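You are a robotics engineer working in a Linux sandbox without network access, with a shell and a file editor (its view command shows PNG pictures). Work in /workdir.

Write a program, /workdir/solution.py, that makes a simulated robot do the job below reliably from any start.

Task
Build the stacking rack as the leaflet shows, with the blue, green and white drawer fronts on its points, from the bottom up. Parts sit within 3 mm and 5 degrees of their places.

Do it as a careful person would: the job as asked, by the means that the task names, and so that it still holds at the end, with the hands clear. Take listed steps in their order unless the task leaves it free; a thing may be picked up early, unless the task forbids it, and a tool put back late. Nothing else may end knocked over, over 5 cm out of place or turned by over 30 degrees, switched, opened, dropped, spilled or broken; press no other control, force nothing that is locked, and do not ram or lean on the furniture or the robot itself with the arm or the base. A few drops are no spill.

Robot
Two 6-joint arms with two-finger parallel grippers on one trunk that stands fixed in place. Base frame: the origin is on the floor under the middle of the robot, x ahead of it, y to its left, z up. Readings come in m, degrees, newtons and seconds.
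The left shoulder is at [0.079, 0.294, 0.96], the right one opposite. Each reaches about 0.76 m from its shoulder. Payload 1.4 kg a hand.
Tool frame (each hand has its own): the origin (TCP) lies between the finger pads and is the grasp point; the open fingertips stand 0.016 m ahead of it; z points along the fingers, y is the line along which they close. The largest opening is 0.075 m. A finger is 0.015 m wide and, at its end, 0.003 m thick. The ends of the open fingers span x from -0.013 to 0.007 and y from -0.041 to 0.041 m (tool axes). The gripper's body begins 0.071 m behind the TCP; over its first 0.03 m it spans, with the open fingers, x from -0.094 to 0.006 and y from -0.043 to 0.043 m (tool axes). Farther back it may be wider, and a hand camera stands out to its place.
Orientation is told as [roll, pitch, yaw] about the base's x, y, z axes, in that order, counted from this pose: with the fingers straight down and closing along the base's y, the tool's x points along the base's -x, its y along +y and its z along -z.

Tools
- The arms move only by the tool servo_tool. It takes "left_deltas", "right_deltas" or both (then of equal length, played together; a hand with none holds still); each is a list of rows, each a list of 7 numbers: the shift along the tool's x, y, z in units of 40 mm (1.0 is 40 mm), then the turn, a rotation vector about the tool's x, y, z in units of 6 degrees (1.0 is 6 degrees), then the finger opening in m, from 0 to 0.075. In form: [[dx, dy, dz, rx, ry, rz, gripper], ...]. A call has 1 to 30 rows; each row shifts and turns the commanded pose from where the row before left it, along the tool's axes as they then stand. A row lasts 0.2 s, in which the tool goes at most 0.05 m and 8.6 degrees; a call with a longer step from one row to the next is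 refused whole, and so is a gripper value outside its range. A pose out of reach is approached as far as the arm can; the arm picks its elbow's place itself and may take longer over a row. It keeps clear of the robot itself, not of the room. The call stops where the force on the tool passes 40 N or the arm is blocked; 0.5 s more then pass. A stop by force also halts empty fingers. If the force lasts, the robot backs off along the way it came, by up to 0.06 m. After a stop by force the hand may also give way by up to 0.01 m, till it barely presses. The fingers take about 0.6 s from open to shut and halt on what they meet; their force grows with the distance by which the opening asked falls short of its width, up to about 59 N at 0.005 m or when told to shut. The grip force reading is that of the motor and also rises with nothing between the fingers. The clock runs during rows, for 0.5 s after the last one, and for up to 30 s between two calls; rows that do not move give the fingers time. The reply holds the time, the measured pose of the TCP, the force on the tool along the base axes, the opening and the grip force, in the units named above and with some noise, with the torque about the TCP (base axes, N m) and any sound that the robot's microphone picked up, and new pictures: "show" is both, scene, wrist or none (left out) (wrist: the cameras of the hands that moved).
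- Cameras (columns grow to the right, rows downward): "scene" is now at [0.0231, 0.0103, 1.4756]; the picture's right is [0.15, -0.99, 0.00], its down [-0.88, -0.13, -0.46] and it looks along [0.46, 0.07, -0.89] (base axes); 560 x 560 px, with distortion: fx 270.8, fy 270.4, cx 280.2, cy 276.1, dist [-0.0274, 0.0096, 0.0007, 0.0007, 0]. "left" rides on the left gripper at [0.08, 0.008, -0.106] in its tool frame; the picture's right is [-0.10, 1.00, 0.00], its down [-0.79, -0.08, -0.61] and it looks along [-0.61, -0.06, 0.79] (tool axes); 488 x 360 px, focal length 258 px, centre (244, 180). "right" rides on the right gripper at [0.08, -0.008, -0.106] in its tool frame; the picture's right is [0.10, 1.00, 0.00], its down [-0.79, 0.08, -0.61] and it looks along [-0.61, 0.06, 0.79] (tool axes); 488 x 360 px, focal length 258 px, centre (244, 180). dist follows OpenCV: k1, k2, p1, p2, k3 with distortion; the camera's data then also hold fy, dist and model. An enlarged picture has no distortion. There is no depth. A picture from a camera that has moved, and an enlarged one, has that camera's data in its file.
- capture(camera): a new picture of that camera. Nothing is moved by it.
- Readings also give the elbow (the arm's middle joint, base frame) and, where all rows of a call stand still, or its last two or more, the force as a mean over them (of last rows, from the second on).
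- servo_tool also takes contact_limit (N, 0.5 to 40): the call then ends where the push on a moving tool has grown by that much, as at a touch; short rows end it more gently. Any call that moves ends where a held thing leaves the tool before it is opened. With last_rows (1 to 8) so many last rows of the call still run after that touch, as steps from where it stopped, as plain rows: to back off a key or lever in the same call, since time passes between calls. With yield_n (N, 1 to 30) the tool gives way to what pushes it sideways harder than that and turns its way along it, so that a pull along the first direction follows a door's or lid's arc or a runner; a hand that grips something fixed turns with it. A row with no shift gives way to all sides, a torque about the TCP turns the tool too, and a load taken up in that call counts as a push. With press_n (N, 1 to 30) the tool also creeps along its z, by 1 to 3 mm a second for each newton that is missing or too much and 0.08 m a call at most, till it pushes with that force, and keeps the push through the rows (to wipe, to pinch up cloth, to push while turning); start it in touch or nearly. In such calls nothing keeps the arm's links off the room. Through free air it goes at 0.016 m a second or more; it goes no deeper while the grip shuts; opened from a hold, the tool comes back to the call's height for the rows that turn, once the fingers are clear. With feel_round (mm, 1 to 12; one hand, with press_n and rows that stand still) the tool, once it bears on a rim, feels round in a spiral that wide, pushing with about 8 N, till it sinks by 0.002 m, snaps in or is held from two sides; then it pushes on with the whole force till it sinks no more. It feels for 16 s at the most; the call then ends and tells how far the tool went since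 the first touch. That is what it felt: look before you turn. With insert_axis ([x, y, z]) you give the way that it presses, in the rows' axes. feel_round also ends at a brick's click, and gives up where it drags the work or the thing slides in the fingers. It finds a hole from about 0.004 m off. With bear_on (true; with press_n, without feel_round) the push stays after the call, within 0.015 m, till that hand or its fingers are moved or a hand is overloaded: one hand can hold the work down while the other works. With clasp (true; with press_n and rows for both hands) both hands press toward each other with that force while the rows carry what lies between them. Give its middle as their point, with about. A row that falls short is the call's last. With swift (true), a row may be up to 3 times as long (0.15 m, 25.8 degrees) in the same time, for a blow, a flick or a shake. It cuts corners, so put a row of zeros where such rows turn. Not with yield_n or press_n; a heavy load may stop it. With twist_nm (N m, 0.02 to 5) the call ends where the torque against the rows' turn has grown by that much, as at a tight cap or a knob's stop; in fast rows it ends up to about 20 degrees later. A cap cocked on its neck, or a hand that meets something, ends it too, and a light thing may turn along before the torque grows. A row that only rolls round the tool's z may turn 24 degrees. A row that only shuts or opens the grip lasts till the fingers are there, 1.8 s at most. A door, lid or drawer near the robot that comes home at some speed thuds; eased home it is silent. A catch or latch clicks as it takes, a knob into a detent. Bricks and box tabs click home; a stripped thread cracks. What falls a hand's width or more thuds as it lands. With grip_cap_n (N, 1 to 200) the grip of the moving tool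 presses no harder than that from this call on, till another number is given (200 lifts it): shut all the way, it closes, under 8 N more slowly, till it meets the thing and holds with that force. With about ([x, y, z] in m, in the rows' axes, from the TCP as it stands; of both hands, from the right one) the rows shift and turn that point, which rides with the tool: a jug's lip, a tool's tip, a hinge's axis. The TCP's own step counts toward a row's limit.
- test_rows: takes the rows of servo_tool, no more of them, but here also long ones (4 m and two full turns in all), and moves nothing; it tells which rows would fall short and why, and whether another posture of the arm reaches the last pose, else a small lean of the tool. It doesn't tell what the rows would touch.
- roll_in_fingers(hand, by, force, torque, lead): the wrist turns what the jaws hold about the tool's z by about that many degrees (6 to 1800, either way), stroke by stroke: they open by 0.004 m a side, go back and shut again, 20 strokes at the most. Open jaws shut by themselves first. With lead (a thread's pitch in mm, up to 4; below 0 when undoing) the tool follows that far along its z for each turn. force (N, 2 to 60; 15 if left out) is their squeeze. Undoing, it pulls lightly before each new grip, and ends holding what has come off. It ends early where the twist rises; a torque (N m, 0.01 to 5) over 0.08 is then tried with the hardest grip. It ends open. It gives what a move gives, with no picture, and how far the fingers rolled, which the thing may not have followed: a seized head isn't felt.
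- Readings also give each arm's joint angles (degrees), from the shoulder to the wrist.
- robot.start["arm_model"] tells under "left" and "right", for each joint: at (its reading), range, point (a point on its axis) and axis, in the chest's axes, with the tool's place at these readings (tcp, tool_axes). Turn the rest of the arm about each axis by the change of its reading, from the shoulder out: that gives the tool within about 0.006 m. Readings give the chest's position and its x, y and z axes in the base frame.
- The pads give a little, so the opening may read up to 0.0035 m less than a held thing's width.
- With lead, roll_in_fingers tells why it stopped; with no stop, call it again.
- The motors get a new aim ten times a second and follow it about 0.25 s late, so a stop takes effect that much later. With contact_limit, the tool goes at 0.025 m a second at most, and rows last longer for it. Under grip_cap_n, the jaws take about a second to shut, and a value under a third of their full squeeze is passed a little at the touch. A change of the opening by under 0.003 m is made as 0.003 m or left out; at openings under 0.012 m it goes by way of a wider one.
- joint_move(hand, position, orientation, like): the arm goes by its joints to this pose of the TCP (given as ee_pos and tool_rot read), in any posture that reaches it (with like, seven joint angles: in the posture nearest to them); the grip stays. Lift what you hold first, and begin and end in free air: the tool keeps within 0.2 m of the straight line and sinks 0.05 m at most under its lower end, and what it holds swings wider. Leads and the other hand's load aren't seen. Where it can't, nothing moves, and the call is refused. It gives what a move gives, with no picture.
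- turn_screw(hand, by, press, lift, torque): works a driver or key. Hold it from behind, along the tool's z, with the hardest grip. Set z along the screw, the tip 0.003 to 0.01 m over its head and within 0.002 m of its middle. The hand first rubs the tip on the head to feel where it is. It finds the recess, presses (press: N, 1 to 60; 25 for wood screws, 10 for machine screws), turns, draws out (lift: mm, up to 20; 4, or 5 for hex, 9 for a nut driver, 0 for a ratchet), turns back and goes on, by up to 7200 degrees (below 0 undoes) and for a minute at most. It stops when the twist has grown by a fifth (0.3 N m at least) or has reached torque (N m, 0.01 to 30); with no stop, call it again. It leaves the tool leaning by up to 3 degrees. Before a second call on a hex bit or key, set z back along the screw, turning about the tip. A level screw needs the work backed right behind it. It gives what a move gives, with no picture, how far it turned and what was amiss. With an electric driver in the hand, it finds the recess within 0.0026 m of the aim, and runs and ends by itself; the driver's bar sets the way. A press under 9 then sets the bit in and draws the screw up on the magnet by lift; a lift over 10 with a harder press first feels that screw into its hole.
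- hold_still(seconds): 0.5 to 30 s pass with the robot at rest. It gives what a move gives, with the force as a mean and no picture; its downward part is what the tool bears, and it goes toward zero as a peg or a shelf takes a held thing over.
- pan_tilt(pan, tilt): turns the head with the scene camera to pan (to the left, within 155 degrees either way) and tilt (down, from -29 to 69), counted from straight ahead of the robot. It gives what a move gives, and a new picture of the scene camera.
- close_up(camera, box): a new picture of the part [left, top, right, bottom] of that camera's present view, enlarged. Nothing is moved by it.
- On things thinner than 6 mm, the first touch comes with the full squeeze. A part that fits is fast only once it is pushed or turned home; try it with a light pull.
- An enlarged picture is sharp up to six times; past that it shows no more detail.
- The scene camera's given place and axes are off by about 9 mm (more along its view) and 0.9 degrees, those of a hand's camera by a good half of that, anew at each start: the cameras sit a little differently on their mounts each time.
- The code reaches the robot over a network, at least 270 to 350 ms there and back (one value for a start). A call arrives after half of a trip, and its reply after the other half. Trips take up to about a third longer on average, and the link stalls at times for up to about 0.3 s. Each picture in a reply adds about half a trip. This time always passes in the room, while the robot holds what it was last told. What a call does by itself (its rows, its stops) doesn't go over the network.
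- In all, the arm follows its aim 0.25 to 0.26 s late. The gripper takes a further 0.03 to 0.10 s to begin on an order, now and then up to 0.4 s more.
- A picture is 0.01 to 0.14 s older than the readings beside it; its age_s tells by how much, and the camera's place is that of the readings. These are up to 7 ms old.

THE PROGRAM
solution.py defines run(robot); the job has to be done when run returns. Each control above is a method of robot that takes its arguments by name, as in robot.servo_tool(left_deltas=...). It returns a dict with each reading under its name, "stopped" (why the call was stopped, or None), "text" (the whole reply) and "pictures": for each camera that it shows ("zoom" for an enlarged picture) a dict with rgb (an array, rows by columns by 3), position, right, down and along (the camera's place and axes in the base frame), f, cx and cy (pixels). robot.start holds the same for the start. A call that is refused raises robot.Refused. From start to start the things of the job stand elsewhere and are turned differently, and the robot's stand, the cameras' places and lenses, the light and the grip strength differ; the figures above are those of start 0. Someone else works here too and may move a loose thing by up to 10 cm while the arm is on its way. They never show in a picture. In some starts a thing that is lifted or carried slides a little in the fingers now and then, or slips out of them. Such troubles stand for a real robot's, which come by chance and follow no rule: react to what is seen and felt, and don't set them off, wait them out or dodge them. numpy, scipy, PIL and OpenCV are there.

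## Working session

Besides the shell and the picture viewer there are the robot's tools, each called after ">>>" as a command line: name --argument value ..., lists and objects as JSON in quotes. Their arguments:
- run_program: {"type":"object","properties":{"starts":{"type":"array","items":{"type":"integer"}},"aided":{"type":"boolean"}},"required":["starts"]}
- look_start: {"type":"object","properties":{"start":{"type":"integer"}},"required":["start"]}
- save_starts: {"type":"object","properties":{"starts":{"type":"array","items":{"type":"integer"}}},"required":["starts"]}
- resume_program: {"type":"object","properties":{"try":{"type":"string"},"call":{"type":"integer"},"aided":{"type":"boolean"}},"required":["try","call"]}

Start 0 reads:
time: 0.0
left_ee_pos: [0.3451, 0.1946, 0.9621]
left_tool_rot: [0.1, -0.3, 0.0]
left_force: [0.1, 0.4, -0.1]
left_wrist_torque: [-0.03, 0.01, -0.05]
left_grip_width: 0.075
left_gripper_force: 0.1
left_joint angles: [17.8, 15.9, 0.0, 90.4, 73.4, 90.2, 17.9]
left_elbow: [0.148, 0.272, 1.2139]
right_ee_pos: [0.2848, -0.4283, 1.011]
right_tool_rot: [-0.7, -0.1, -0.2]
right_force: [0.3, 0.4, -0.5]
right_wrist_torque: [0.0, 0.0, 0.01]
right_grip_width: 0.075
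right_gripper_force: 0.0
right_joint angles: [-25.2, 5.6, 0.0, 91.7, 82.3, 90.6, -25.0]
right_elbow: [0.1012, -0.319, 1.2231]
chest position: [0.0, 0.0, 0.96]
chest axes: [[1.0, -0.0002, 0.0], [0.0002, 1.0, 0.0], [0.0, 0.0, 1.0]]
head pan, tilt: [8.4, 62.3]
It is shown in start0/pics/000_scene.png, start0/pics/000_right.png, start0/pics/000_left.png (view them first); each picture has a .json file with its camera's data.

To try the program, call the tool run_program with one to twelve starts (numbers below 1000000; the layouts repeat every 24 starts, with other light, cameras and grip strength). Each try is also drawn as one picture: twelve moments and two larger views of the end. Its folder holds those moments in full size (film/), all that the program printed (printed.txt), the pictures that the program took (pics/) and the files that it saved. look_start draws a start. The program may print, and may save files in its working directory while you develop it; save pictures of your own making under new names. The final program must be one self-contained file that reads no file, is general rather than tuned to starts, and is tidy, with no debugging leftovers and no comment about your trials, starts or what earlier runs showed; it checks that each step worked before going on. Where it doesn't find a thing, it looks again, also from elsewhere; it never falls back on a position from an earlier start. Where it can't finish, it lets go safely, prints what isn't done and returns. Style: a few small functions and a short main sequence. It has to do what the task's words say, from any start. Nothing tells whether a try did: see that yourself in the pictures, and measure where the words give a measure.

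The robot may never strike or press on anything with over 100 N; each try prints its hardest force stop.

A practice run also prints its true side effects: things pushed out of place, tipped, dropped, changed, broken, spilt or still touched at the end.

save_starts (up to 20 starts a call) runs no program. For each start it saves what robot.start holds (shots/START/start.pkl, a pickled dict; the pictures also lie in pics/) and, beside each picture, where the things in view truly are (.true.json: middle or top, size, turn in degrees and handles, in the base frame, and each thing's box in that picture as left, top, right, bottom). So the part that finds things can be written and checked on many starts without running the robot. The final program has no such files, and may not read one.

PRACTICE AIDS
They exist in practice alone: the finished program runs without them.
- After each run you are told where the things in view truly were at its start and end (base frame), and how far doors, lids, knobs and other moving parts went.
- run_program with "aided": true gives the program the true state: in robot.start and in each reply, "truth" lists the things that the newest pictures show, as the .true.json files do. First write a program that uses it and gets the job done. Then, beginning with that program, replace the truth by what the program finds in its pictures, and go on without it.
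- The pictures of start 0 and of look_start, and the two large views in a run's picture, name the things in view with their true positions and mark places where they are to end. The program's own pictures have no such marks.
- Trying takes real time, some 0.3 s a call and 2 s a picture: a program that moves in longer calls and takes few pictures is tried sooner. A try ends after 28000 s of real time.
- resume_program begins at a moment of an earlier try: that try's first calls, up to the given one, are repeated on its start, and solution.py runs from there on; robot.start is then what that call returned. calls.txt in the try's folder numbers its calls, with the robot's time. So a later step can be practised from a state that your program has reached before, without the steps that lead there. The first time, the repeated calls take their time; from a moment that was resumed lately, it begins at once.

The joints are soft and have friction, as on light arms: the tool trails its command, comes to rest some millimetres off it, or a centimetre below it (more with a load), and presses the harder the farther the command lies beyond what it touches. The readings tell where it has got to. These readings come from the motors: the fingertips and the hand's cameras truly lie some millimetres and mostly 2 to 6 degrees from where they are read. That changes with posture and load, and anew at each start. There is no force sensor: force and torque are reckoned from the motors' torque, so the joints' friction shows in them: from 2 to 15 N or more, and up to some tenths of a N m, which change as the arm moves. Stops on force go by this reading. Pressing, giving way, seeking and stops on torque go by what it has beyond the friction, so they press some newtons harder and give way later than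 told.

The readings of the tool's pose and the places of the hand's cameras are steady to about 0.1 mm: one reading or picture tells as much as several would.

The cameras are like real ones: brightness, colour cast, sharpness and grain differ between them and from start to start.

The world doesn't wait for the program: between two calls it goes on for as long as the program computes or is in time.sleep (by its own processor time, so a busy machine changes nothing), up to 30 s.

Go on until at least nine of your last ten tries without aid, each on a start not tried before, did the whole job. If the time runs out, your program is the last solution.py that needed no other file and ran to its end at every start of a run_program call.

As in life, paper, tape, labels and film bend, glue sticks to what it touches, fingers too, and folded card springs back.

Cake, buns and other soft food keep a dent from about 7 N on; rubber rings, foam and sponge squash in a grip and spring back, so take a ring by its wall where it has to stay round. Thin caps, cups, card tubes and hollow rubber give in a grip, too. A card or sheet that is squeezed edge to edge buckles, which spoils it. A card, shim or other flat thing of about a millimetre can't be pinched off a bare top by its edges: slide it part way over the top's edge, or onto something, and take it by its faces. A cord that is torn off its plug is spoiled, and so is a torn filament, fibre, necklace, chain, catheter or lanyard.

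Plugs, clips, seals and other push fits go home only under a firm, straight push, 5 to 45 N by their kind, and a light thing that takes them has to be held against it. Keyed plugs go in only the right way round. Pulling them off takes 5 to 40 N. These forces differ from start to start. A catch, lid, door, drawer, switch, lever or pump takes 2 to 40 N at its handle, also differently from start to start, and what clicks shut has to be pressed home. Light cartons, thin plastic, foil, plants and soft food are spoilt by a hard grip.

```bash
cd /workdir; ls -laR . | head -50; cat start0/pics/*.json; nproc; free -g; python3 -V; pip list 2>/dev/null | head -60
```

```text
.:
total 16
drwxr-xr-x  4 agent agent 4096 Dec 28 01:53 .
drwxr-xr-x 22 root  root  4096 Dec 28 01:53 ..
drwxr-xr-x  2 agent agent 4096 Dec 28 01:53 pics
drwxr-xr-x  3 agent agent 4096 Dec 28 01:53 start0

./pics:
total 8
drwxr-xr-x 2 agent agent 4096 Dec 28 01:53 .
drwxr-xr-x 4 agent agent 4096 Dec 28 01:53 ..

./start0:
total 12
drwxr-xr-x 3 agent agent 4096 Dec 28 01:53 .
drwxr-xr-x 4 agent agent 4096 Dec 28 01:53 ..
drwxr-xr-x 2 agent agent 4096 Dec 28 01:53 pics

./start0/pics:
total 924
drwxr-xr-x 2 agent agent   4096 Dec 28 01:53 .
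drwxr-xr-x 3 agent agent   4096 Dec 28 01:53 ..
-rw-r--r-- 1 agent agent    197 Jan  1  1970 000_left.json
-rw-r--r-- 1 agent agent 281221 Jan  1  1970 000_left.png
-rw-r--r-- 1 agent agent    199 Jan  1  1970 000_right.json
-rw-r--r-- 1 agent agent 236807 Jan  1  1970 000_right.png
-rw-r--r-- 1 agent agent    275 Jan  1  1970 000_scene.json
-rw-r--r-- 1 agent agent 405397 Jan  1  1970 000_scene.png
{"position": [0.2647, 0.2017, 1.0682], "right": [0.0968, 0.9953, 0.0006], "down": [0.7833, -0.0765, 0.617], "along": [0.6141, -0.0593, -0.787], "f": 257.9, "cx": 244.0, "cy": 180.0, "age_s": 0.104}{"position": [0.2056, -0.4346, 1.1179], "right": [-0.0946, 0.9954, -0.0141], "down": [0.7856, 0.0834, 0.6131], "along": [0.6115, 0.047, -0.7899], "f": 257.9, "cx": 244.0, "cy": 180.0, "age_s": 0.086}{"position": [0.0231, 0.0103, 1.4756], "right": [0.1465, -0.9892, 0.0], "down": [-0.8762, -0.1297, -0.4641], "along": [0.4591, 0.068, -0.8858], "f": 270.8, "cx": 280.2, "cy": 276.1, "fy": 270.4, "dist": [-0.0274, 0.0096, 0.0007, 0.0007, 0], "model": "radial", "age_s": 0.099}2
               total        used        free      shared  buff/cache   available
Mem:               3           0           3           0           0           3
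Swap:              0           0           0
Python 3.13.15
```

View /workdir/start0/pics/000_scene.png

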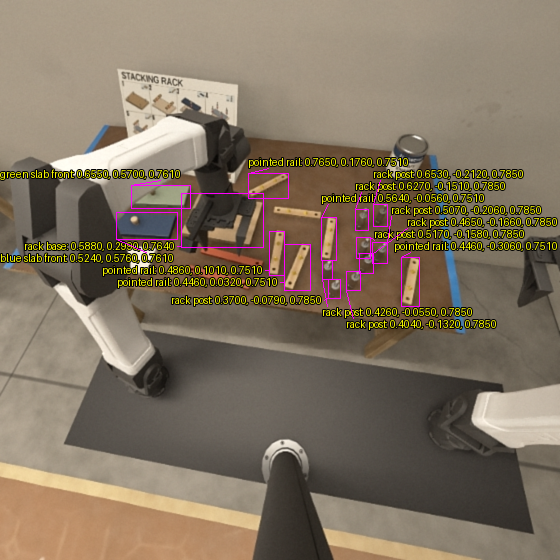

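View /workdir/start0/pics/000_right.png

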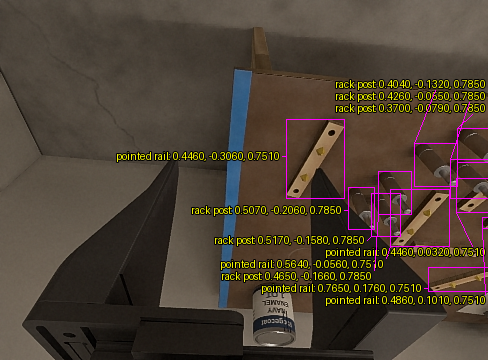

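View /workdir/start0/pics/000_left.png

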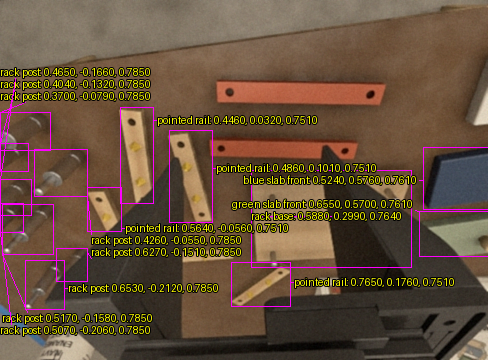

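>>> save_starts --starts '[0,1,2,3,4,5,6,7,8,9,10,11]'

```text
shots/0: start.pkl, pics/000_scene.true.json, pics/000_right.true.json, pics/000_left.true.json
shots/1: start.pkl, pics/000_scene.true.json, pics/000_right.true.json, pics/000_left.true.json
shots/2: start.pkl, pics/000_scene.true.json, pics/000_right.true.json, pics/000_left.true.json
shots/3: start.pkl, pics/000_scene.true.json, pics/000_right.true.json, pics/000_left.true.json
shots/4: start.pkl, pics/000_scene.true.json, pics/000_right.true.json, pics/000_left.true.json
shots/5: start.pkl, pics/000_scene.true.json, pics/000_right.true.json, pics/000_left.true.json
shots/6: start.pkl, pics/000_scene.true.json, pics/000_right.true.json, pics/000_left.true.json
shots/7: start.pkl, pics/000_scene.true.json, pics/000_right.true.json, pics/000_left.true.json
shots/8: start.pkl, pics/000_scene.true.json, pics/000_right.true.json, pics/000_left.true.json
shots/9: start.pkl, pics/000_scene.true.json, pics/000_right.true.json, pics/000_left.true.json
shots/10: start.pkl, pics/000_scene.true.json, pics/000_right.true.json, pics/000_left.true.json
shots/11: start.pkl, pics/000_scene.true.json, pics/000_right.true.json, pics/000_left.true.json
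```

>>> look_start --start 1

```text
time: 0.0
left_ee_pos: [0.2652, 0.0699, 0.9947]
left_tool_rot: [0.0, -0.3, 0.0]
left_force: [0.1, 0.3, 0.2]
left_wrist_torque: [0.0, 0.0, 0.02]
left_grip_width: 0.0749
left_gripper_force: 0.1
left_joint angles: [42.8, 14.7, 0.0, 84.6, 80.5, 90.1, 42.8]
left_elbow: [0.1239, 0.2411, 1.2152]
right_ee_pos: [0.3078, -0.2464, 1.0175]
right_tool_rot: [0.3, 0.1, -0.1]
right_force: [0.4, 0.4, 0.2]
right_wrist_torque: [-0.01, 0.02, -0.02]
right_grip_width: 0.0749
right_gripper_force: 0.1
right_joint angles: [10.3, 5.9, 0.0, 89.9, 84.3, 89.7, 10.3]
right_elbow: [0.106, -0.292, 1.223]
chest position: [-0.0, -0.0, 0.96]
chest axes: [[1.0, -0.0002, 0.0], [0.0002, 1.0, 0.0], [0.0, 0.0, 1.0]]
head pan, tilt: [14.2, 63.1]
pictures: runs/002_start1/pics/000_scene.png, runs/002_start1/pics/000_right.png, runs/002_start1/pics/000_left.png
```

```bash
cd /workdir; ls -R shots/0; cat shots/0/pics/*.true.json; python3 -c "
import pickle
d=pickle.load(open('shots/0/start.pkl','rb'))
for k,v in d.items():
    if k=='pictures':
        for c,p in v.items(): print(c,{a:(b if a!='rgb' else b.shape) for a,b in p.items()})
    else: print(k,v)
"; python3 -c "import cv2,scipy,numpy,PIL;print(cv2.__version__,scipy.__version__,numpy.__version__)"; python3 -c "import matplotlib"; python3 -c "import mujoco"; which gcc g++
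```

```text
shots/0:
pics
start.pkl

shots/0/pics:
000_left.json
000_left.png
000_left.true.json
000_right.json
000_right.png
000_right.true.json
000_scene.json
000_scene.png
000_scene.true.json
{"time_s": 0.0, "things": [{"name": "rack base", "centre": [0.588, 0.299, 0.764], "size": [0.23, 0.176, 0.048], "yaw": -93.0, "tilt": 0, "foot_top_z": [0.74, 0.788], "box": [251, 170, 411, 267]}, {"name": "pointed rail", "centre": [0.446, 0.032, 0.751], "size": [0.026, 0.158, 0.022], "yaw": 77.0, "tilt": 0, "foot_top_z": [0.74, 0.762], "box": [120, 107, 153, 203]}, {"name": "pointed rail", "centre": [0.564, -0.056, 0.751], "size": [0.026, 0.158, 0.022], "yaw": -94.0, "tilt": 0, "foot_top_z": [0.74, 0.762], "box": [87, 187, 121, 231]}, {"name": "blue slab front", "centre": [0.524, 0.576, 0.761], "size": [0.24, 0.09, 0.042], "yaw": -86.0, "tilt": 0, "foot_top_z": [0.74, 0.782], "box": [423, 147, 488, 209]}, {"name": "rack post", "centre": [0.37, -0.079, 0.785], "size": [0.022, 0.022, 0.09], "yaw": -122.0, "tilt": 0, "foot_top_z": [0.74, 0.83], "box": [0, 112, 50, 150]}, {"name": "rack post", "centre": [0.426, -0.055, 0.785], "size": [0.022, 0.022, 0.09], "yaw": -61.0, "tilt": 0, "foot_top_z": [0.74, 0.83], "box": [34, 149, 87, 196]}, {"name": "rack post", "centre": [0.517, -0.158, 0.785], "size": [0.022, 0.022, 0.09], "yaw": -93.0, "tilt": 0, "foot_top_z": [0.74, 0.83], "box": [2, 204, 53, 254]}, {"name": "rack post", "centre": [0.627, -0.151, 0.785], "size": [0.022, 0.022, 0.09], "yaw": -101.0, "tilt": 0, "foot_top_z": [0.74, 0.83], "box": [56, 248, 87, 281]}, {"name": "pointed rail", "centre": [0.486, 0.101, 0.751], "size": [0.026, 0.158, 0.022], "yaw": -90.0, "tilt": 0, "foot_top_z": [0.74, 0.762], "box": [169, 130, 212, 222]}, {"name": "pointed rail", "centre": [0.446, -0.306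, 0.751], "size": [0.026, 0.158, 0.022], "yaw": 77.0, "tilt": 0, "foot_top_z": [0.74, 0.762]}, {"name": "green slab front", "centre": [0.655, 0.57, 0.761], "size": [0.24, 0.09, 0.042], "yaw": -85.0, "tilt": 0, "foot_top_z": [0.74, 0.782], "box": [419, 211, 488, 256]}, {"name": "rack post", "centre": [0.404, -0.132, 0.785], "size": [0.022, 0.022, 0.09], "yaw": -107.0, "tilt": 0, "foot_top_z": [0.74, 0.83], "box": [0, 143, 28, 171]}, {"name": "rack post", "centre": [0.465, -0.166, 0.785], "size": [0.022, 0.022, 0.09], "yaw": -115.0, "tilt": 0, "foot_top_z": [0.74, 0.83], "box": [0, 179, 31, 215]}, {"name": "rack post", "centre": [0.507, -0.206, 0.785], "size": [0.022, 0.022, 0.09], "yaw": -89.0, "tilt": 0, "foot_top_z": [0.74, 0.83], "box": [0, 203, 23, 232]}, {"name": "rack post", "centre": [0.653, -0.212, 0.785], "size": [0.022, 0.022, 0.09], "yaw": -54.0, "tilt": 0, "foot_top_z": [0.74, 0.83], "box": [25, 260, 64, 309]}, {"name": "pointed rail", "centre": [0.765, 0.176, 0.751], "size": [0.026, 0.158, 0.022], "yaw": 44.0, "tilt": 0, "foot_top_z": [0.74, 0.762], "box": [231, 262, 290, 306]}]}{"time_s": 0.0, "things": [{"name": "rack base", "centre": [0.588, 0.299, 0.764], "size": [0.23, 0.176, 0.048], "yaw": -93.0, "tilt": 0, "foot_top_z": [0.74, 0.788]}, {"name": "pointed rail", "centre": [0.446, 0.032, 0.751], "size": [0.026, 0.158, 0.022], "yaw": 77.0, "tilt": 0, "foot_top_z": [0.74, 0.762], "box": [456, 178, 488, 212]}, {"name": "pointed rail", "centre": [0.564, -0.056, 0.751], "size": [0.026, 0.158, 0.022], "yaw": -94.0, "tilt": 0, "foot_top_z": [0.74, 0.762], "box": [390, 189, 449, 246]}, {"name": "blue slab front", "centre": [0.524, 0.576, 0.761], "size": [0.24, 0.09, 0.042], "yaw": -86.0, "tilt": 0, "foot_top_z": [0.74, 0.782]}, {"name": "rack post", "centre": [0.37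, -0.079, 0.785], "size": [0.022, 0.022, 0.09], "yaw": -122.0, "tilt": 0, "foot_top_z": [0.74, 0.83], "box": [457, 128, 488, 162]}, {"name": "rack post", "centre": [0.426, -0.055, 0.785], "size": [0.022, 0.022, 0.09], "yaw": -61.0, "tilt": 0, "foot_top_z": [0.74, 0.83], "box": [450, 159, 488, 198]}, {"name": "rack post", "centre": [0.517, -0.158, 0.785], "size": [0.022, 0.022, 0.09], "yaw": -93.0, "tilt": 0, "foot_top_z": [0.74, 0.83], "box": [371, 193, 400, 236]}, {"name": "rack post", "centre": [0.627, -0.151, 0.785], "size": [0.022, 0.022, 0.09], "yaw": -101.0, "tilt": 0, "foot_top_z": [0.74, 0.83]}, {"name": "pointed rail", "centre": [0.486, 0.101, 0.751], "size": [0.026, 0.158, 0.022], "yaw": -90.0, "tilt": 0, "foot_top_z": [0.74, 0.762], "box": [482, 217, 488, 228]}, {"name": "pointed rail", "centre": [0.446, -0.306, 0.751], "size": [0.026, 0.158, 0.022], "yaw": 77.0, "tilt": 0, "foot_top_z": [0.74, 0.762], "box": [286, 119, 344, 198]}, {"name": "green slab front", "centre": [0.655, 0.57, 0.761], "size": [0.24, 0.09, 0.042], "yaw": -85.0, "tilt": 0, "foot_top_z": [0.74, 0.782]}, {"name": "rack post", "centre": [0.404, -0.132, 0.785], "size": [0.022, 0.022, 0.09], "yaw": -107.0, "tilt": 0, "foot_top_z": [0.74, 0.83], "box": [414, 143, 457, 186]}, {"name": "rack post", "centre": [0.465, -0.166, 0.785], "size": [0.022, 0.022, 0.09], "yaw": -115.0, "tilt": 0, "foot_top_z": [0.74, 0.83], "box": [378, 171, 411, 214]}, {"name": "rack post", "centre": [0.507, -0.206, 0.785], "size": [0.022, 0.022, 0.09], "yaw": -89.0, "tilt": 0, "foot_top_z": [0.74, 0.83], "box": [348, 187, 374, 229]}, {"name": "rack post", "centre": [0.653, -0.212, 0.785], "size": [0.022, 0.022, 0.09], "yaw": -54.0, "tilt": 0, "foot_top_z": [0.74, 0.83]}, {"name": "pointed rail", "centre": [0.765, 0.176,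 0.751], "size": [0.026, 0.158, 0.022], "yaw": 44.0, "tilt": 0, "foot_top_z": [0.74, 0.762], "box": [428, 267, 488, 291]}]}{"time_s": 0.0, "things": [{"name": "rack base", "centre": [0.588, 0.299, 0.764], "size": [0.23, 0.176, 0.048], "yaw": -93.0, "tilt": 0, "foot_top_z": [0.74, 0.788], "box": [181, 193, 263, 247]}, {"name": "pointed rail", "centre": [0.446, 0.032, 0.751], "size": [0.026, 0.158, 0.022], "yaw": 77.0, "tilt": 0, "foot_top_z": [0.74, 0.762], "box": [284, 244, 310, 290]}, {"name": "pointed rail", "centre": [0.564, -0.056, 0.751], "size": [0.026, 0.158, 0.022], "yaw": -94.0, "tilt": 0, "foot_top_z": [0.74, 0.762], "box": [321, 217, 336, 260]}, {"name": "blue slab front", "centre": [0.524, 0.576, 0.761], "size": [0.24, 0.09, 0.042], "yaw": -86.0, "tilt": 0, "foot_top_z": [0.74, 0.782], "box": [116, 212, 177, 239]}, {"name": "rack post", "centre": [0.37, -0.079, 0.785], "size": [0.022, 0.022, 0.09], "yaw": -122.0, "tilt": 0, "foot_top_z": [0.74, 0.83], "box": [328, 279, 340, 298]}, {"name": "rack post", "centre": [0.426, -0.055, 0.785], "size": [0.022, 0.022, 0.09], "yaw": -61.0, "tilt": 0, "foot_top_z": [0.74, 0.83], "box": [322, 260, 332, 279]}, {"name": "rack post", "centre": [0.517, -0.158, 0.785], "size": [0.022, 0.022, 0.09], "yaw": -93.0, "tilt": 0, "foot_top_z": [0.74, 0.83], "box": [356, 237, 370, 258]}, {"name": "rack post", "centre": [0.627, -0.151, 0.785], "size": [0.022, 0.022, 0.09], "yaw": -101.0, "tilt": 0, "foot_top_z": [0.74, 0.83], "box": [355, 209, 368, 230]}, {"name": "pointed rail", "centre": [0.486, 0.101, 0.751], "size": [0.026, 0.158, 0.022], "yaw": -90.0, "tilt": 0, "foot_top_z": [0.74, 0.762], "box": [269, 231, 284, 275]}, {"name": "pointed rail", "centre": [0.446, -0.306, 0.751], "size": [0.026, 0.158, 0.022], "yaw": 77.0, "tilt": 0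, "foot_top_z": [0.74, 0.762], "box": [401, 257, 419, 306]}, {"name": "green slab front", "centre": [0.655, 0.57, 0.761], "size": [0.24, 0.09, 0.042], "yaw": -85.0, "tilt": 0, "foot_top_z": [0.74, 0.782], "box": [131, 185, 190, 208]}, {"name": "rack post", "centre": [0.404, -0.132, 0.785], "size": [0.022, 0.022, 0.09], "yaw": -107.0, "tilt": 0, "foot_top_z": [0.74, 0.83], "box": [346, 271, 360, 290]}, {"name": "rack post", "centre": [0.465, -0.166, 0.785], "size": [0.022, 0.022, 0.09], "yaw": -115.0, "tilt": 0, "foot_top_z": [0.74, 0.83], "box": [359, 253, 373, 273]}, {"name": "rack post", "centre": [0.507, -0.206, 0.785], "size": [0.022, 0.022, 0.09], "yaw": -89.0, "tilt": 0, "foot_top_z": [0.74, 0.83], "box": [372, 242, 387, 263]}, {"name": "rack post", "centre": [0.653, -0.212, 0.785], "size": [0.022, 0.022, 0.09], "yaw": -54.0, "tilt": 0, "foot_top_z": [0.74, 0.83], "box": [373, 204, 387, 226]}, {"name": "pointed rail", "centre": [0.765, 0.176, 0.751], "size": [0.026, 0.158, 0.022], "yaw": 44.0, "tilt": 0, "foot_top_z": [0.74, 0.762], "box": [248, 173, 288, 198]}]}stopped None
text time: 0.0
left_ee_pos: [0.3451, 0.1946, 0.9621]
left_tool_rot: [0.1, -0.3, 0.0]
left_force: [0.1, 0.4, -0.1]
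left_wrist_torque: [-0.03, 0.01, -0.05]
left_grip_width: 0.075
left_gripper_force: 0.1
left_joint angles: [17.8, 15.9, 0.0, 90.4, 73.4, 90.2, 17.9]
left_elbow: [0.148, 0.272, 1.2139]
right_ee_pos: [0.2848, -0.4283, 1.011]
right_tool_rot: [-0.7, -0.1, -0.2]
right_force: [0.3, 0.4, -0.5]
right_wrist_torque: [0.0, 0.0, 0.01]
right_grip_width: 0.075
right_gripper_force: 0.0
right_joint angles: [-25.2, 5.6, 0.0, 91.7, 82.3, 90.6, -25.0]
right_elbow: [0.1012, -0.319, 1.2231]
chest position: [0.0, 0.0, 0.96]
chest axes: [[1.0, -0.0002, 0.0], [0.0002, 1.0, 0.0], [0.0, 0.0, 1.0]]
head pan, tilt: [8.4, 62.3]
time 0.0
left_ee_pos [0.3451, 0.1946, 0.9621]
left_tool_rot [0.1, -0.3, 0.0]
left_force [0.1, 0.4, -0.1]
left_wrist_torque [-0.03, 0.01, -0.05]
left_grip_width 0.075
left_gripper_force 0.1
left_joint angles [17.8, 15.9, 0.0, 90.4, 73.4, 90.2, 17.9]
left_elbow [0.148, 0.272, 1.2139]
right_ee_pos [0.2848, -0.4283, 1.011]
right_tool_rot [-0.7, -0.1, -0.2]
right_force [0.3, 0.4, -0.5]
right_wrist_torque [0.0, 0.0, 0.01]
right_grip_width 0.075
right_gripper_force 0.0
right_joint angles [-25.2, 5.6, 0.0, 91.7, 82.3, 90.6, -25.0]
right_elbow [0.1012, -0.319, 1.2231]
chest position [0.0, 0.0, 0.96]
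chest axes [[1.0, -0.0002, 0.0], [0.0002, 1.0, 0.0], [0.0, 0.0, 1.0]]
head pan, tilt [8.4, 62.3]
scene {'position': array([0.0231, 0.0103, 1.4756]), 'right': array([ 0.1465, -0.9892,  0.    ]), 'down': array([-0.8762, -0.1297, -0.4641]), 'along': array([ 0.4591,  0.068 , -0.8858]), 'f': 270.8, 'cx': 280.2, 'cy': 276.1, 'fy': 270.4, 'dist': array([-0.0274,  0.0096,  0.0007,  0.0007,  0.    ]), 'model': 'radial', 'age_s': 0.099, 'rgb': (560, 560, 3)}
right {'position': array([ 0.2056, -0.4346,  1.1179]), 'right': array([-0.0946,  0.9954, -0.0141]), 'down': array([0.7856, 0.0834, 0.6131]), 'along': array([ 0.6115,  0.047 , -0.7899]), 'f': 257.9, 'cx': 244.0, 'cy': 180.0, 'age_s': 0.086, 'rgb': (360, 488, 3)}
left {'position': array([0.2647, 0.2017, 1.0682]), 'right': array([9.680e-02, 9.953e-01, 6.000e-04]), 'down': array([ 0.7833, -0.0765,  0.617 ]), 'along': array([ 0.6141, -0.0593, -0.787 ]), 'f': 257.9, 'cx': 244.0, 'cy': 180.0, 'age_s': 0.104, 'rgb': (360, 488, 3)}
arm_model {'left': {'at': [17.85, 15.92, 0.0, 90.41, 73.38, 90.18, 17.86], 'range': [[-148.0, 173.0], [-88.0, 118.0], [0.0, 0.0], [2.0, 175.0], [-88.0, 88.0], [2.0, 178.0], [-118.0, 118.0]], 'point': [[0.06, 0.3, -0.0409], [0.079, 0.2938, 0.0], [0.079, 0.2938, 0.0], [0.148, 0.2717, 0.2539], [0.3878, 0.1944, 0.2425], [0.4258, 0.1822, 0.1687], [0.3884, 0.1944, 0.1332]], 'axis': [[0.0, 0.0, -1.0], [0.3065, 0.9519, 0.0], [0.0, 0.0, 0.0], [0.3065, 0.9519, 0.0], [0.3065, 0.9519, 0.0], [0.9519, -0.3065, 0.005], [-0.0057, -0.0014, 1.0]], 'slides': [False, False, False, False, False, False, False], 'tcp': [0.3451, 0.1946, 0.002], 'tool_axes': [[-1.0, -0.0002, -0.0057], [-0.0002, 1.0, 0.0014], [0.0057, 0.0014, -1.0]]}, 'right': {'at': [-25.19, 5.55, 0.0, 91.68, 82.34, 90.59, -25.02], 'range': [[-148.0, 173.0], [-88.0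, 118.0], [0.0, 0.0], [2.0, 175.0], [-88.0, 88.0], [2.0, 178.0], [-118.0, 118.0]], 'point': [[0.06, -0.3, -0.0409], [0.0781, -0.3085, 0.0], [0.0781, -0.3085, 0.0], [0.1012, -0.3194, 0.2628], [0.328, -0.426, 0.2914], [0.3642, -0.4431, 0.2177], [0.3286, -0.4267, 0.1821]], 'axis': [[0.0, 0.0, 1.0], [0.4257, 0.9049, 0.0], [0.0, 0.0, 0.0], [0.4257, 0.9049, 0.0], [0.4257, 0.9049, 0.0], [-0.9049, 0.4256, -0.0075], [0.0024, -0.0125, -0.9999]], 'slides': [False, False, False, False, False, False, False], 'tcp': [0.2849, -0.4282, 0.051], 'tool_axes': [[-1.0, 0.003, -0.0024], [0.0031, 0.9999, -0.0125], [0.0024, -0.0125, -0.9999]]}}
4.12.0 1.16.1 2.3.5Traceback (most recent call last):
  File "<string>", line 1, in <module>
    import matplotlib
ModuleNotFoundError: No module named 'matplotlib'
which: no gcc in (/usr/local/sbin:/usr/local/bin:/usr/sbin:/usr/bin:/sbin:/bin)
which: no g++ in (/usr/local/sbin:/usr/local/bin:/usr/sbin:/usr/bin:/sbin:/bin)
```

View /workdir/runs/002_start1/pics/000_scene.png

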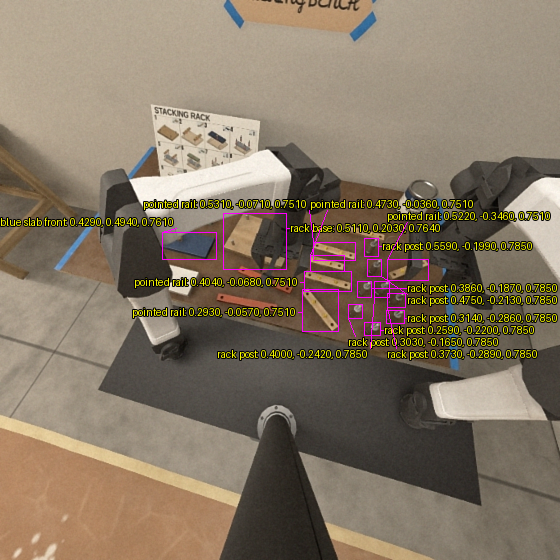

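```bash
cd /workdir; cat > solution.py <<'EOF'
import numpy as np, pickle
from PIL import Image
def run(robot):
    r=robot.joint_move(hand='left',position=[0.12,0.62,1.05],orientation=[0,0,70])
    print(r['text'])
    r=robot.joint_move(hand='right',position=[0.12,-0.62,1.05],orientation=[0,0,-70])
    print(r['text'])
    print({k:v for k,v in r.items() if k not in('pictures','text')})
    r=robot.pan_tilt(pan=10,tilt=50)
    print(r['text'])
    for b in ([100,100,280,280],[150,140,250,240],[80,200,260,380],[200,200,380,380],[280,200,460,380]):
        r=robot.close_up(camera='scene',box=b)
        print(r['text'])
        print({k:(v if k!='rgb' else v.shape) for k,v in r['pictures']['zoom'].items()})
    print(r.get('truth'))
EOF
python3 - <<'EOF'
import json,glob
for s in range(12):
    t=json.load(open(f'/workdir/shots/{s}/pics/000_scene.true.json'))
    print(s)
    for x in sorted(t['things'],key=lambda x:x['name']):
        print('  ',x['name'],x['centre'],x['size'],x['yaw'],{k:v for k,v in x.items() if k not in('name','centre','size','yaw','tilt','box')}) if x['name'] not in('rack post','pointed rail') else None
EOF
```

```text
0
   blue slab front [0.524, 0.576, 0.761] [0.24, 0.09, 0.042] -86.0 {'foot_top_z': [0.74, 0.782]}
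   green slab front [0.655, 0.57, 0.761] [0.24, 0.09, 0.042] -85.0 {'foot_top_z': [0.74, 0.782]}
   rack base [0.588, 0.299, 0.764] [0.23, 0.176, 0.048] -93.0 {'foot_top_z': [0.74, 0.788]}
1
   blue slab front [0.429, 0.494, 0.761] [0.24, 0.09, 0.042] -91.0 {'foot_top_z': [0.74, 0.782]}
   green slab front [0.579, 0.534, 0.761] [0.24, 0.09, 0.042] -91.0 {'foot_top_z': [0.74, 0.782]}
   rack base [0.511, 0.203, 0.764] [0.23, 0.176, 0.048] -97.0 {'foot_top_z': [0.74, 0.788]}
2
   blue slab front [0.473, 0.554, 0.761] [0.24, 0.09, 0.042] -89.0 {'foot_top_z': [0.74, 0.782]}
   green slab front [0.624, 0.575, 0.761] [0.24, 0.09, 0.042] -86.0 {'foot_top_z': [0.74, 0.782]}
   rack base [0.51, 0.265, 0.764] [0.23, 0.176, 0.048] -91.0 {'foot_top_z': [0.74, 0.788]}
3
   blue slab front [0.479, 0.636, 0.761] [0.24, 0.09, 0.042] -87.0 {'foot_top_z': [0.74, 0.782]}
   green slab front [0.62, 0.657, 0.761] [0.24, 0.09, 0.042] -101.0 {'foot_top_z': [0.74, 0.782]}
   rack base [0.495, 0.3, 0.764] [0.23, 0.176, 0.048] -90.0 {'foot_top_z': [0.74, 0.788]}
4
   blue slab front [0.472, 0.659, 0.761] [0.24, 0.09, 0.042] -87.0 {'foot_top_z': [0.74, 0.782]}
   green slab front [0.615, 0.64, 0.761] [0.24, 0.09, 0.042] -74.0 {'foot_top_z': [0.74, 0.782]}
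   rack base [0.57, 0.265, 0.764] [0.23, 0.176, 0.048] 2.0 {'foot_top_z': [0.74, 0.788]}
5
   blue slab front [0.493, 0.664, 0.761] [0.24, 0.09, 0.042] -102.0 {'foot_top_z': [0.74, 0.782]}
   green slab front [0.642, 0.654, 0.761] [0.24, 0.09, 0.042] -85.0 {'foot_top_z': [0.74, 0.782]}
   rack base [0.502, 0.299, 0.764] [0.23, 0.176, 0.048] -92.0 {'foot_top_z': [0.74, 0.788]}
6
   blue slab front [0.513, 0.502, 0.761] [0.24, 0.09, 0.042] -90.0 {'foot_top_z': [0.74, 0.782]}
   green slab front [0.635, 0.485, 0.761] [0.24, 0.09, 0.042] -82.0 {'foot_top_z': [0.74, 0.782]}
   rack base [0.547, 0.224, 0.764] [0.23, 0.176, 0.048] -89.0 {'foot_top_z': [0.74, 0.788]}
7
   blue slab front [0.472, 0.613, 0.761] [0.24, 0.09, 0.042] -91.0 {'foot_top_z': [0.74, 0.782]}
   green slab front [0.591, 0.658, 0.761] [0.24, 0.09, 0.042] -89.0 {'foot_top_z': [0.74, 0.782]}
   rack base [0.498, 0.26, 0.764] [0.23, 0.176, 0.048] 88.0 {'foot_top_z': [0.74, 0.788]}
8
   blue slab front [0.472, 0.465, 0.761] [0.24, 0.09, 0.042] -90.0 {'foot_top_z': [0.74, 0.782]}
   green slab front [0.598, 0.482, 0.761] [0.24, 0.09, 0.042] 100.0 {'foot_top_z': [0.74, 0.782]}
   rack base [0.738, 0.089, 0.764] [0.23, 0.176, 0.048] -3.0 {'foot_top_z': [0.74, 0.788]}
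9
   blue slab front [0.465, 0.417, 0.761] [0.24, 0.09, 0.042] -91.0 {'foot_top_z': [0.74, 0.782]}
   green slab front [0.614, 0.417, 0.761] [0.24, 0.09, 0.042] -106.0 {'foot_top_z': [0.74, 0.782]}
   rack base [0.519, 0.113, 0.764] [0.23, 0.176, 0.048] -81.0 {'foot_top_z': [0.74, 0.788]}
10
   blue slab front [0.477, 0.497, 0.761] [0.24, 0.09, 0.042] -87.0 {'foot_top_z': [0.74, 0.782]}
   green slab front [0.595, 0.493, 0.761] [0.24, 0.09, 0.042] -90.0 {'foot_top_z': [0.74, 0.782]}
   rack base [0.508, 0.174, 0.764] [0.23, 0.176, 0.048] -85.0 {'foot_top_z': [0.74, 0.788]}
11
   blue slab front [0.425, 0.543, 0.761] [0.24, 0.09, 0.042] -88.0 {'foot_top_z': [0.74, 0.782]}
   green slab front [0.558, 0.475, 0.761] [0.24, 0.09, 0.042] -81.0 {'foot_top_z': [0.74, 0.782]}
   rack base [0.494, 0.189, 0.764] [0.23, 0.176, 0.048] 119.0 {'foot_top_z': [0.74, 0.788]}
```

>>> run_program --starts '[0]' --aided true

```text
start 0: the program crashed; ended at 0 s after 1 calls; force stops 0; side effects: none; picture: runs/003_start0/film.png
truly, at the start (base frame, m): rack base middle [0.588, 0.299, 0.764], turned -93.0 degrees; pointed rail middle [0.446, 0.032, 0.751], turned 77.0 degrees; pointed rail middle [0.564, -0.056, 0.751], turned -94.0 degrees; blue slab front middle [0.524, 0.576, 0.761], turned -86.0 degrees; rack post middle [0.37, -0.079, 0.785], turned -122.0 degrees; rack post middle [0.426, -0.055, 0.785], turned -61.0 degrees; rack post middle [0.517, -0.158, 0.785], turned -93.0 degrees; rack post middle [0.627, -0.151, 0.785], turned -101.0 degrees; pointed rail middle [0.486, 0.101, 0.751], turned -90.0 degrees; pointed rail middle [0.446, -0.306, 0.751], turned 77.0 degrees; green slab front middle [0.655, 0.57, 0.761], turned -85.0 degrees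; rack post middle [0.404, -0.132, 0.785], turned -107.0 degrees; rack post middle [0.465, -0.166, 0.785], turned -115.0 degrees; rack post middle [0.507, -0.206, 0.785], turned -89.0 degrees; rack post middle [0.653, -0.212, 0.785], turned -54.0 degrees; pointed rail middle [0.765, 0.176, 0.751], turned 44.0 degrees
truly, at the end (base frame, m): rack base middle [0.588, 0.299, 0.764], turned -93.0 degrees; pointed rail middle [0.446, 0.032, 0.751], turned 77.0 degrees; pointed rail middle [0.564, -0.056, 0.751], turned -94.0 degrees; blue slab front middle [0.524, 0.576, 0.761], turned -86.0 degrees; rack post middle [0.37, -0.079, 0.785], turned -122.0 degrees; rack post middle [0.426, -0.055, 0.785], turned -61.0 degrees; rack post middle [0.517, -0.158, 0.785], turned -93.0 degrees; rack post middle [0.627, -0.151, 0.785], turned -101.0 degrees; pointed rail middle [0.486, 0.101, 0.751], turned -90.0 degrees; pointed rail middle [0.446, -0.306, 0.751], turned 77.0 degrees; green slab front middle [0.655, 0.57, 0.761], turned -85.0 degrees; rack post middle [0.404, -0.132, 0.785], turned -107.0 degrees; rack post middle [0.465, -0.166, 0.785], turned -115.0 degrees; rack post middle [0.507, -0.206, 0.785], turned -89.0 degrees; rack post middle [0.653, -0.212, 0.785], turned -54.0 degrees; pointed rail middle [0.765, 0.176, 0.751], turned 44.0 degrees
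Traceback (most recent call last):
  File "solution.py", line 4, in run
    r=robot.joint_move(hand='left',position=[0.12,0.62,1.05],orientation=[0,0,70])
Refused: it found no way there; nothing moved
```

```bash
mkdir -p /workdir/dev; cd /workdir/dev; cat > kin.py <<'EOF'
import numpy as np, pickle
from scipy.spatial.transform import Rotation as Rot
DOWN=np.diag([-1.,1,-1])
def rpy(r,p,y): return Rot.from_euler('xyz',[r,p,y],degrees=True).as_matrix()@DOWN
def to_rpy(R): return Rot.from_matrix(R@DOWN).as_euler('xyz',degrees=True)
IDX=[0,1,3,4,5,6]
def rod(a,t):
    K=np.array([[0,-a[2],a[1]],[a[2],0,-a[0]],[-a[1],a[0],0]])
    return np.eye(3)+np.sin(t)*K+(1-np.cos(t))*K@K
class Kin:
    def __init__(s,start,h):
        m=start['arm_model'][h]; c=np.array(start['chest position'])
        s.at=np.radians(m['at'])[IDX]; s.rng=np.radians(m['range'])[IDX]
        s.pt=np.array(m['point'])[IDX]+c; s.ax=np.array(m['axis'])[IDX]; s.ax/=np.linalg.norm(s.ax,axis=1)[:,None]
        s.tcp=np.array(m['tcp'])+c; s.R=Rot.from_matrix(np.array(m['tool_axes']).T).as_matrix()
    def fk(s,q,full=False):
        R=np.eye(3);t=np.zeros(3);P=[];A=[]
        for i in range(6):
            P.append(R@s.pt[i]+t);A.append(R@s.ax[i])
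            Ri=rod(s.ax[i],q[i]-s.at[i]); t=R@(s.pt[i]-Ri@s.pt[i])+t; R=R@Ri
        p=R@s.tcp+t
        if full: return p,R@s.R,np.array(P),np.array(A)
        return p,R@s.R
    def ik(s,p,R,q=None,it=60):
        q=s.at.copy() if q is None else q.copy()
        for _ in range(it):
            pp,RR,P,A=s.fk(q,True)
            e=np.r_[p-pp,0.2*Rot.from_matrix(R@RR.T).as_rotvec()]
            if np.abs(e).max()<1e-5: break
            J=np.r_[np.cross(A,pp-P).T,0.2*A.T]
            d=J.T@np.linalg.solve(J@J.T+1e-5*np.eye(6),e)
            d*=min(1,0.4/np.abs(d).max())
            q=np.clip(q+d,s.rng[:,0],s.rng[:,1])
        return q,np.linalg.norm(e)
if __name__=='__main__':
    st=pickle.load(open('../shots/0/start.pkl','rb'))
    k=Kin(st,'left')
    print(np.degrees(k.ik(np.array([0.12,0.62,1.05]),rpy(0,0,70))[0]))
    for pitch in (0,-15,-30):
      print('pitch',pitch)
      for z in (0.75,0.8,0.85,0.9,0.95,1.0,1.05,1.1):
        ok=[r for r in np.arange(0.05,0.8,0.01) if k.ik(np.array([0.06+r,0.3,z]),rpy(0,pitch,0))[1]<1e-4]
        print(z,(round(min(ok),2),round(max(ok),2)) if ok else None)
EOF
python3 kin.py
```

```text
[-78.25594066  26.28844256  54.54896096  88.          90.00361164
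  -8.25701486]
pitch 0
0.75 (np.float64(0.06), np.float64(0.49))
0.8 (np.float64(0.05), np.float64(0.48))
0.85 (np.float64(0.05), np.float64(0.47))
0.9 (np.float64(0.05), np.float64(0.45))
0.95 (np.float64(0.05), np.float64(0.41))
1.0 (np.float64(0.1), np.float64(0.35))
1.05 None
1.1 None
pitch -15
0.75 (np.float64(0.12), np.float64(0.55))
0.8 (np.float64(0.06), np.float64(0.54))
0.85 (np.float64(0.05), np.float64(0.53))
0.9 (np.float64(0.05), np.float64(0.52))
0.95 (np.float64(0.05), np.float64(0.5))
1.0 (np.float64(0.07), np.float64(0.46))
1.05 (np.float64(0.12), np.float64(0.41))
1.1 None
pitch -30
0.75 (np.float64(0.19), np.float64(0.61))
0.8 (np.float64(0.15), np.float64(0.61))
0.85 (np.float64(0.07), np.float64(0.6))
0.9 (np.float64(0.05), np.float64(0.58))
0.95 (np.float64(0.05), np.float64(0.56))
1.0 (np.float64(0.05), np.float64(0.54))
1.05 (np.float64(0.08), np.float64(0.5))
1.1 (np.float64(0.13), np.float64(0.46))
```

```bash
cd /workdir; cat > solution.py <<'EOF'
import numpy as np, pickle
from PIL import Image
def run(robot):
    r=robot.joint_move(hand='left',position=[0.06,0.62,1.0],orientation=[0,-10,90])
    print(r['text'])
    r=robot.joint_move(hand='right',position=[0.06,-0.62,1.0],orientation=[0,-10,-90])
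    print(r['text'])
    print({k:v for k,v in r.items() if k not in('pictures','text')})
    r=robot.pan_tilt(pan=15,tilt=45)
    print(r['text'])
    for b in ([120,130,300,310],[160,170,260,270],[80,240,260,420],[200,240,380,420],[300,240,480,420]):
        r=robot.close_up(camera='scene',box=b)
        print(r['text'])
        print({k:(v if k!='rgb' else v.shape) for k,v in r['pictures']['zoom'].items()})
    print(r.get('truth'))
EOF
```

```text
(no output)
```

>>> run_program --starts '[0]' --aided true

```text
start 0: the program ran to its end; ended at 9 s after 8 calls; force stops 0; side effects: none; picture: runs/004_start0/film.png
truly, at the start (base frame, m): rack base middle [0.588, 0.299, 0.764], turned -93.0 degrees; pointed rail middle [0.446, 0.032, 0.751], turned 77.0 degrees; pointed rail middle [0.564, -0.056, 0.751], turned -94.0 degrees; blue slab front middle [0.524, 0.576, 0.761], turned -86.0 degrees; rack post middle [0.37, -0.079, 0.785], turned -122.0 degrees; rack post middle [0.426, -0.055, 0.785], turned -61.0 degrees; rack post middle [0.517, -0.158, 0.785], turned -93.0 degrees; rack post middle [0.627, -0.151, 0.785], turned -101.0 degrees; pointed rail middle [0.486, 0.101, 0.751], turned -90.0 degrees; pointed rail middle [0.446, -0.306, 0.751], turned 77.0 degrees; green slab front middle [0.655, 0.57, 0.761], turned -85.0 degrees; rack post middle [0.404, -0.132, 0.785], turned -107.0 degrees; rack post middle [0.465, -0.166, 0.785], turned -115.0 degrees; rack post middle [0.507, -0.206, 0.785], turned -89.0 degrees; rack post middle [0.653, -0.212, 0.785], turned -54.0 degrees; pointed rail middle [0.765, 0.176, 0.751], turned 44.0 degrees
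truly, at the end (base frame, m): rack base middle [0.588, 0.299, 0.764], turned -93.0 degrees; pointed rail middle [0.446, 0.032, 0.751], turned 77.0 degrees; pointed rail middle [0.564, -0.056, 0.751], turned -94.0 degrees; blue slab front middle [0.524, 0.576, 0.761], turned -86.0 degrees; rack post middle [0.37, -0.079, 0.785], turned -122.0 degrees; rack post middle [0.426, -0.055, 0.785], turned -61.0 degrees; rack post middle [0.517, -0.158, 0.785], turned -93.0 degrees; rack post middle [0.627, -0.151, 0.785], turned -101.0 degrees; pointed rail middle [0.486, 0.101, 0.751], turned -90.0 degrees; pointed rail middle [0.446, -0.306, 0.751], turned 77.0 degrees; green slab front middle [0.655, 0.57, 0.761], turned -85.0 degrees; rack post middle [0.404, -0.132, 0.785], turned -107.0 degrees; rack post middle [0.465, -0.166, 0.785], turned -115.0 degrees; rack post middle [0.507, -0.206, 0.785], turned -89.0 degrees; rack post middle [0.653, -0.212, 0.785], turned -54.0 degrees; pointed rail middle [0.765, 0.176, 0.751], turned 44.0 degrees
.0235, 1.5   ]), 'right': array([ 0.2603, -0.9655,  0.    ]), 'down': array([-0.6827, -0.184 , -0.7071]), 'along': array([ 0.6827,  0.184 , -0.7071]), 'f': 829.7, 'cx': -60.8, 'cy': 112.4, 'age_s': 0.083, 'rgb': (560, 560, 3)}
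[{'name': 'rack base', 'centre': [0.588, 0.299, 0.764], 'size': [0.23, 0.176, 0.048], 'yaw': -93.0, 'tilt': 0, 'foot_top_z': [0.74, 0.788]}, {'name': 'pointed rail', 'centre': [0.446, 0.032, 0.751], 'size': [0.026, 0.158, 0.022], 'yaw': 77.0, 'tilt': 0, 'foot_top_z': [0.74, 0.762]}, {'name': 'pointed rail', 'centre': [0.564, -0.056, 0.751], 'size': [0.026, 0.158, 0.022], 'yaw': -94.0, 'tilt': 0, 'foot_top_z': [0.74, 0.762]}, {'name': 'blue slab front', 'centre': [0.524, 0.576, 0.761], 'size': [0.24, 0.09, 0.042], 'yaw': -86.0, 'tilt': 0, 'foot_top_z': [0.74, 0.782]}, {'name': 'rack post', 'centre': [0.37, -0.079, 0.785], 'size': [0.022, 0.022, 0.09], 'yaw': -122.0, 'tilt': 0, 'foot_top_z': [0.74, 0.83]}, {'name': 'rack post', 'centre': [0.426, -0.055, 0.785], 'size': [0.022, 0.022, 0.09], 'yaw': -61.0, 'tilt': 0, 'foot_top_z': [0.74, 0.83]}, {'name': 'rack post', 'centre': [0.517, -0.158, 0.785], 'size': [0.022, 0.022, 0.09], 'yaw': -93.0, 'tilt': 0, 'foot_top_z': [0.74, 0.83]}, {'name': 'rack post', 'centre': [0.627, -0.151, 0.785], 'size': [0.022, 0.022, 0.09], 'yaw': -101.0, 'tilt': 0, 'foot_top_z': [0.74, 0.83]}, {'name': 'pointed rail', 'centre': [0.486, 0.101, 0.751], 'size': [0.026, 0.158, 0.022], 'yaw': -90.0, 'tilt': 0, 'foot_top_z': [0.74, 0.762]}, {'name': 'pointed rail', 'centre': [0.446, -0.306, 0.751], 'size': [0.026, 0.158, 0.022], 'yaw': 77.0, 'tilt': 0, 'foot_top_z': [0.74, 0.762]}, {'name': 'green slab front', 'centre': [0.655, 0.57, 0.761], 'size': [0.24, 0.09, 0.042], 'yaw': -85.0, 'tilt': 0, 'foot_top_z': [0.74, 0.782]}, {'name': 'rack post', 'centre': [0.404, -0.132, 0.785], 'size': [0.022, 0.022, 0.09], 'yaw': -107.0, 'tilt': 0, 'foot_top_z': [0.74, 0.83]}, {'name': 'rack post', 'centre': [0.465, -0.166, 0.785], 'size': [0.022, 0.022, 0.09], 'yaw':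 -115.0, 'tilt': 0, 'foot_top_z': [0.74, 0.83]}, {'name': 'rack post', 'centre': [0.507, -0.206, 0.785], 'size': [0.022, 0.022, 0.09], 'yaw': -89.0, 'tilt': 0, 'foot_top_z': [0.74, 0.83]}, {'name': 'rack post', 'centre': [0.653, -0.212, 0.785], 'size': [0.022, 0.022, 0.09], 'yaw': -54.0, 'tilt': 0, 'foot_top_z': [0.74, 0.83]}, {'name': 'pointed rail', 'centre': [0.765, 0.176, 0.751], 'size': [0.026, 0.158, 0.022], 'yaw': 44.0, 'tilt': 0, 'foot_top_z': [0.74, 0.762]}]
```

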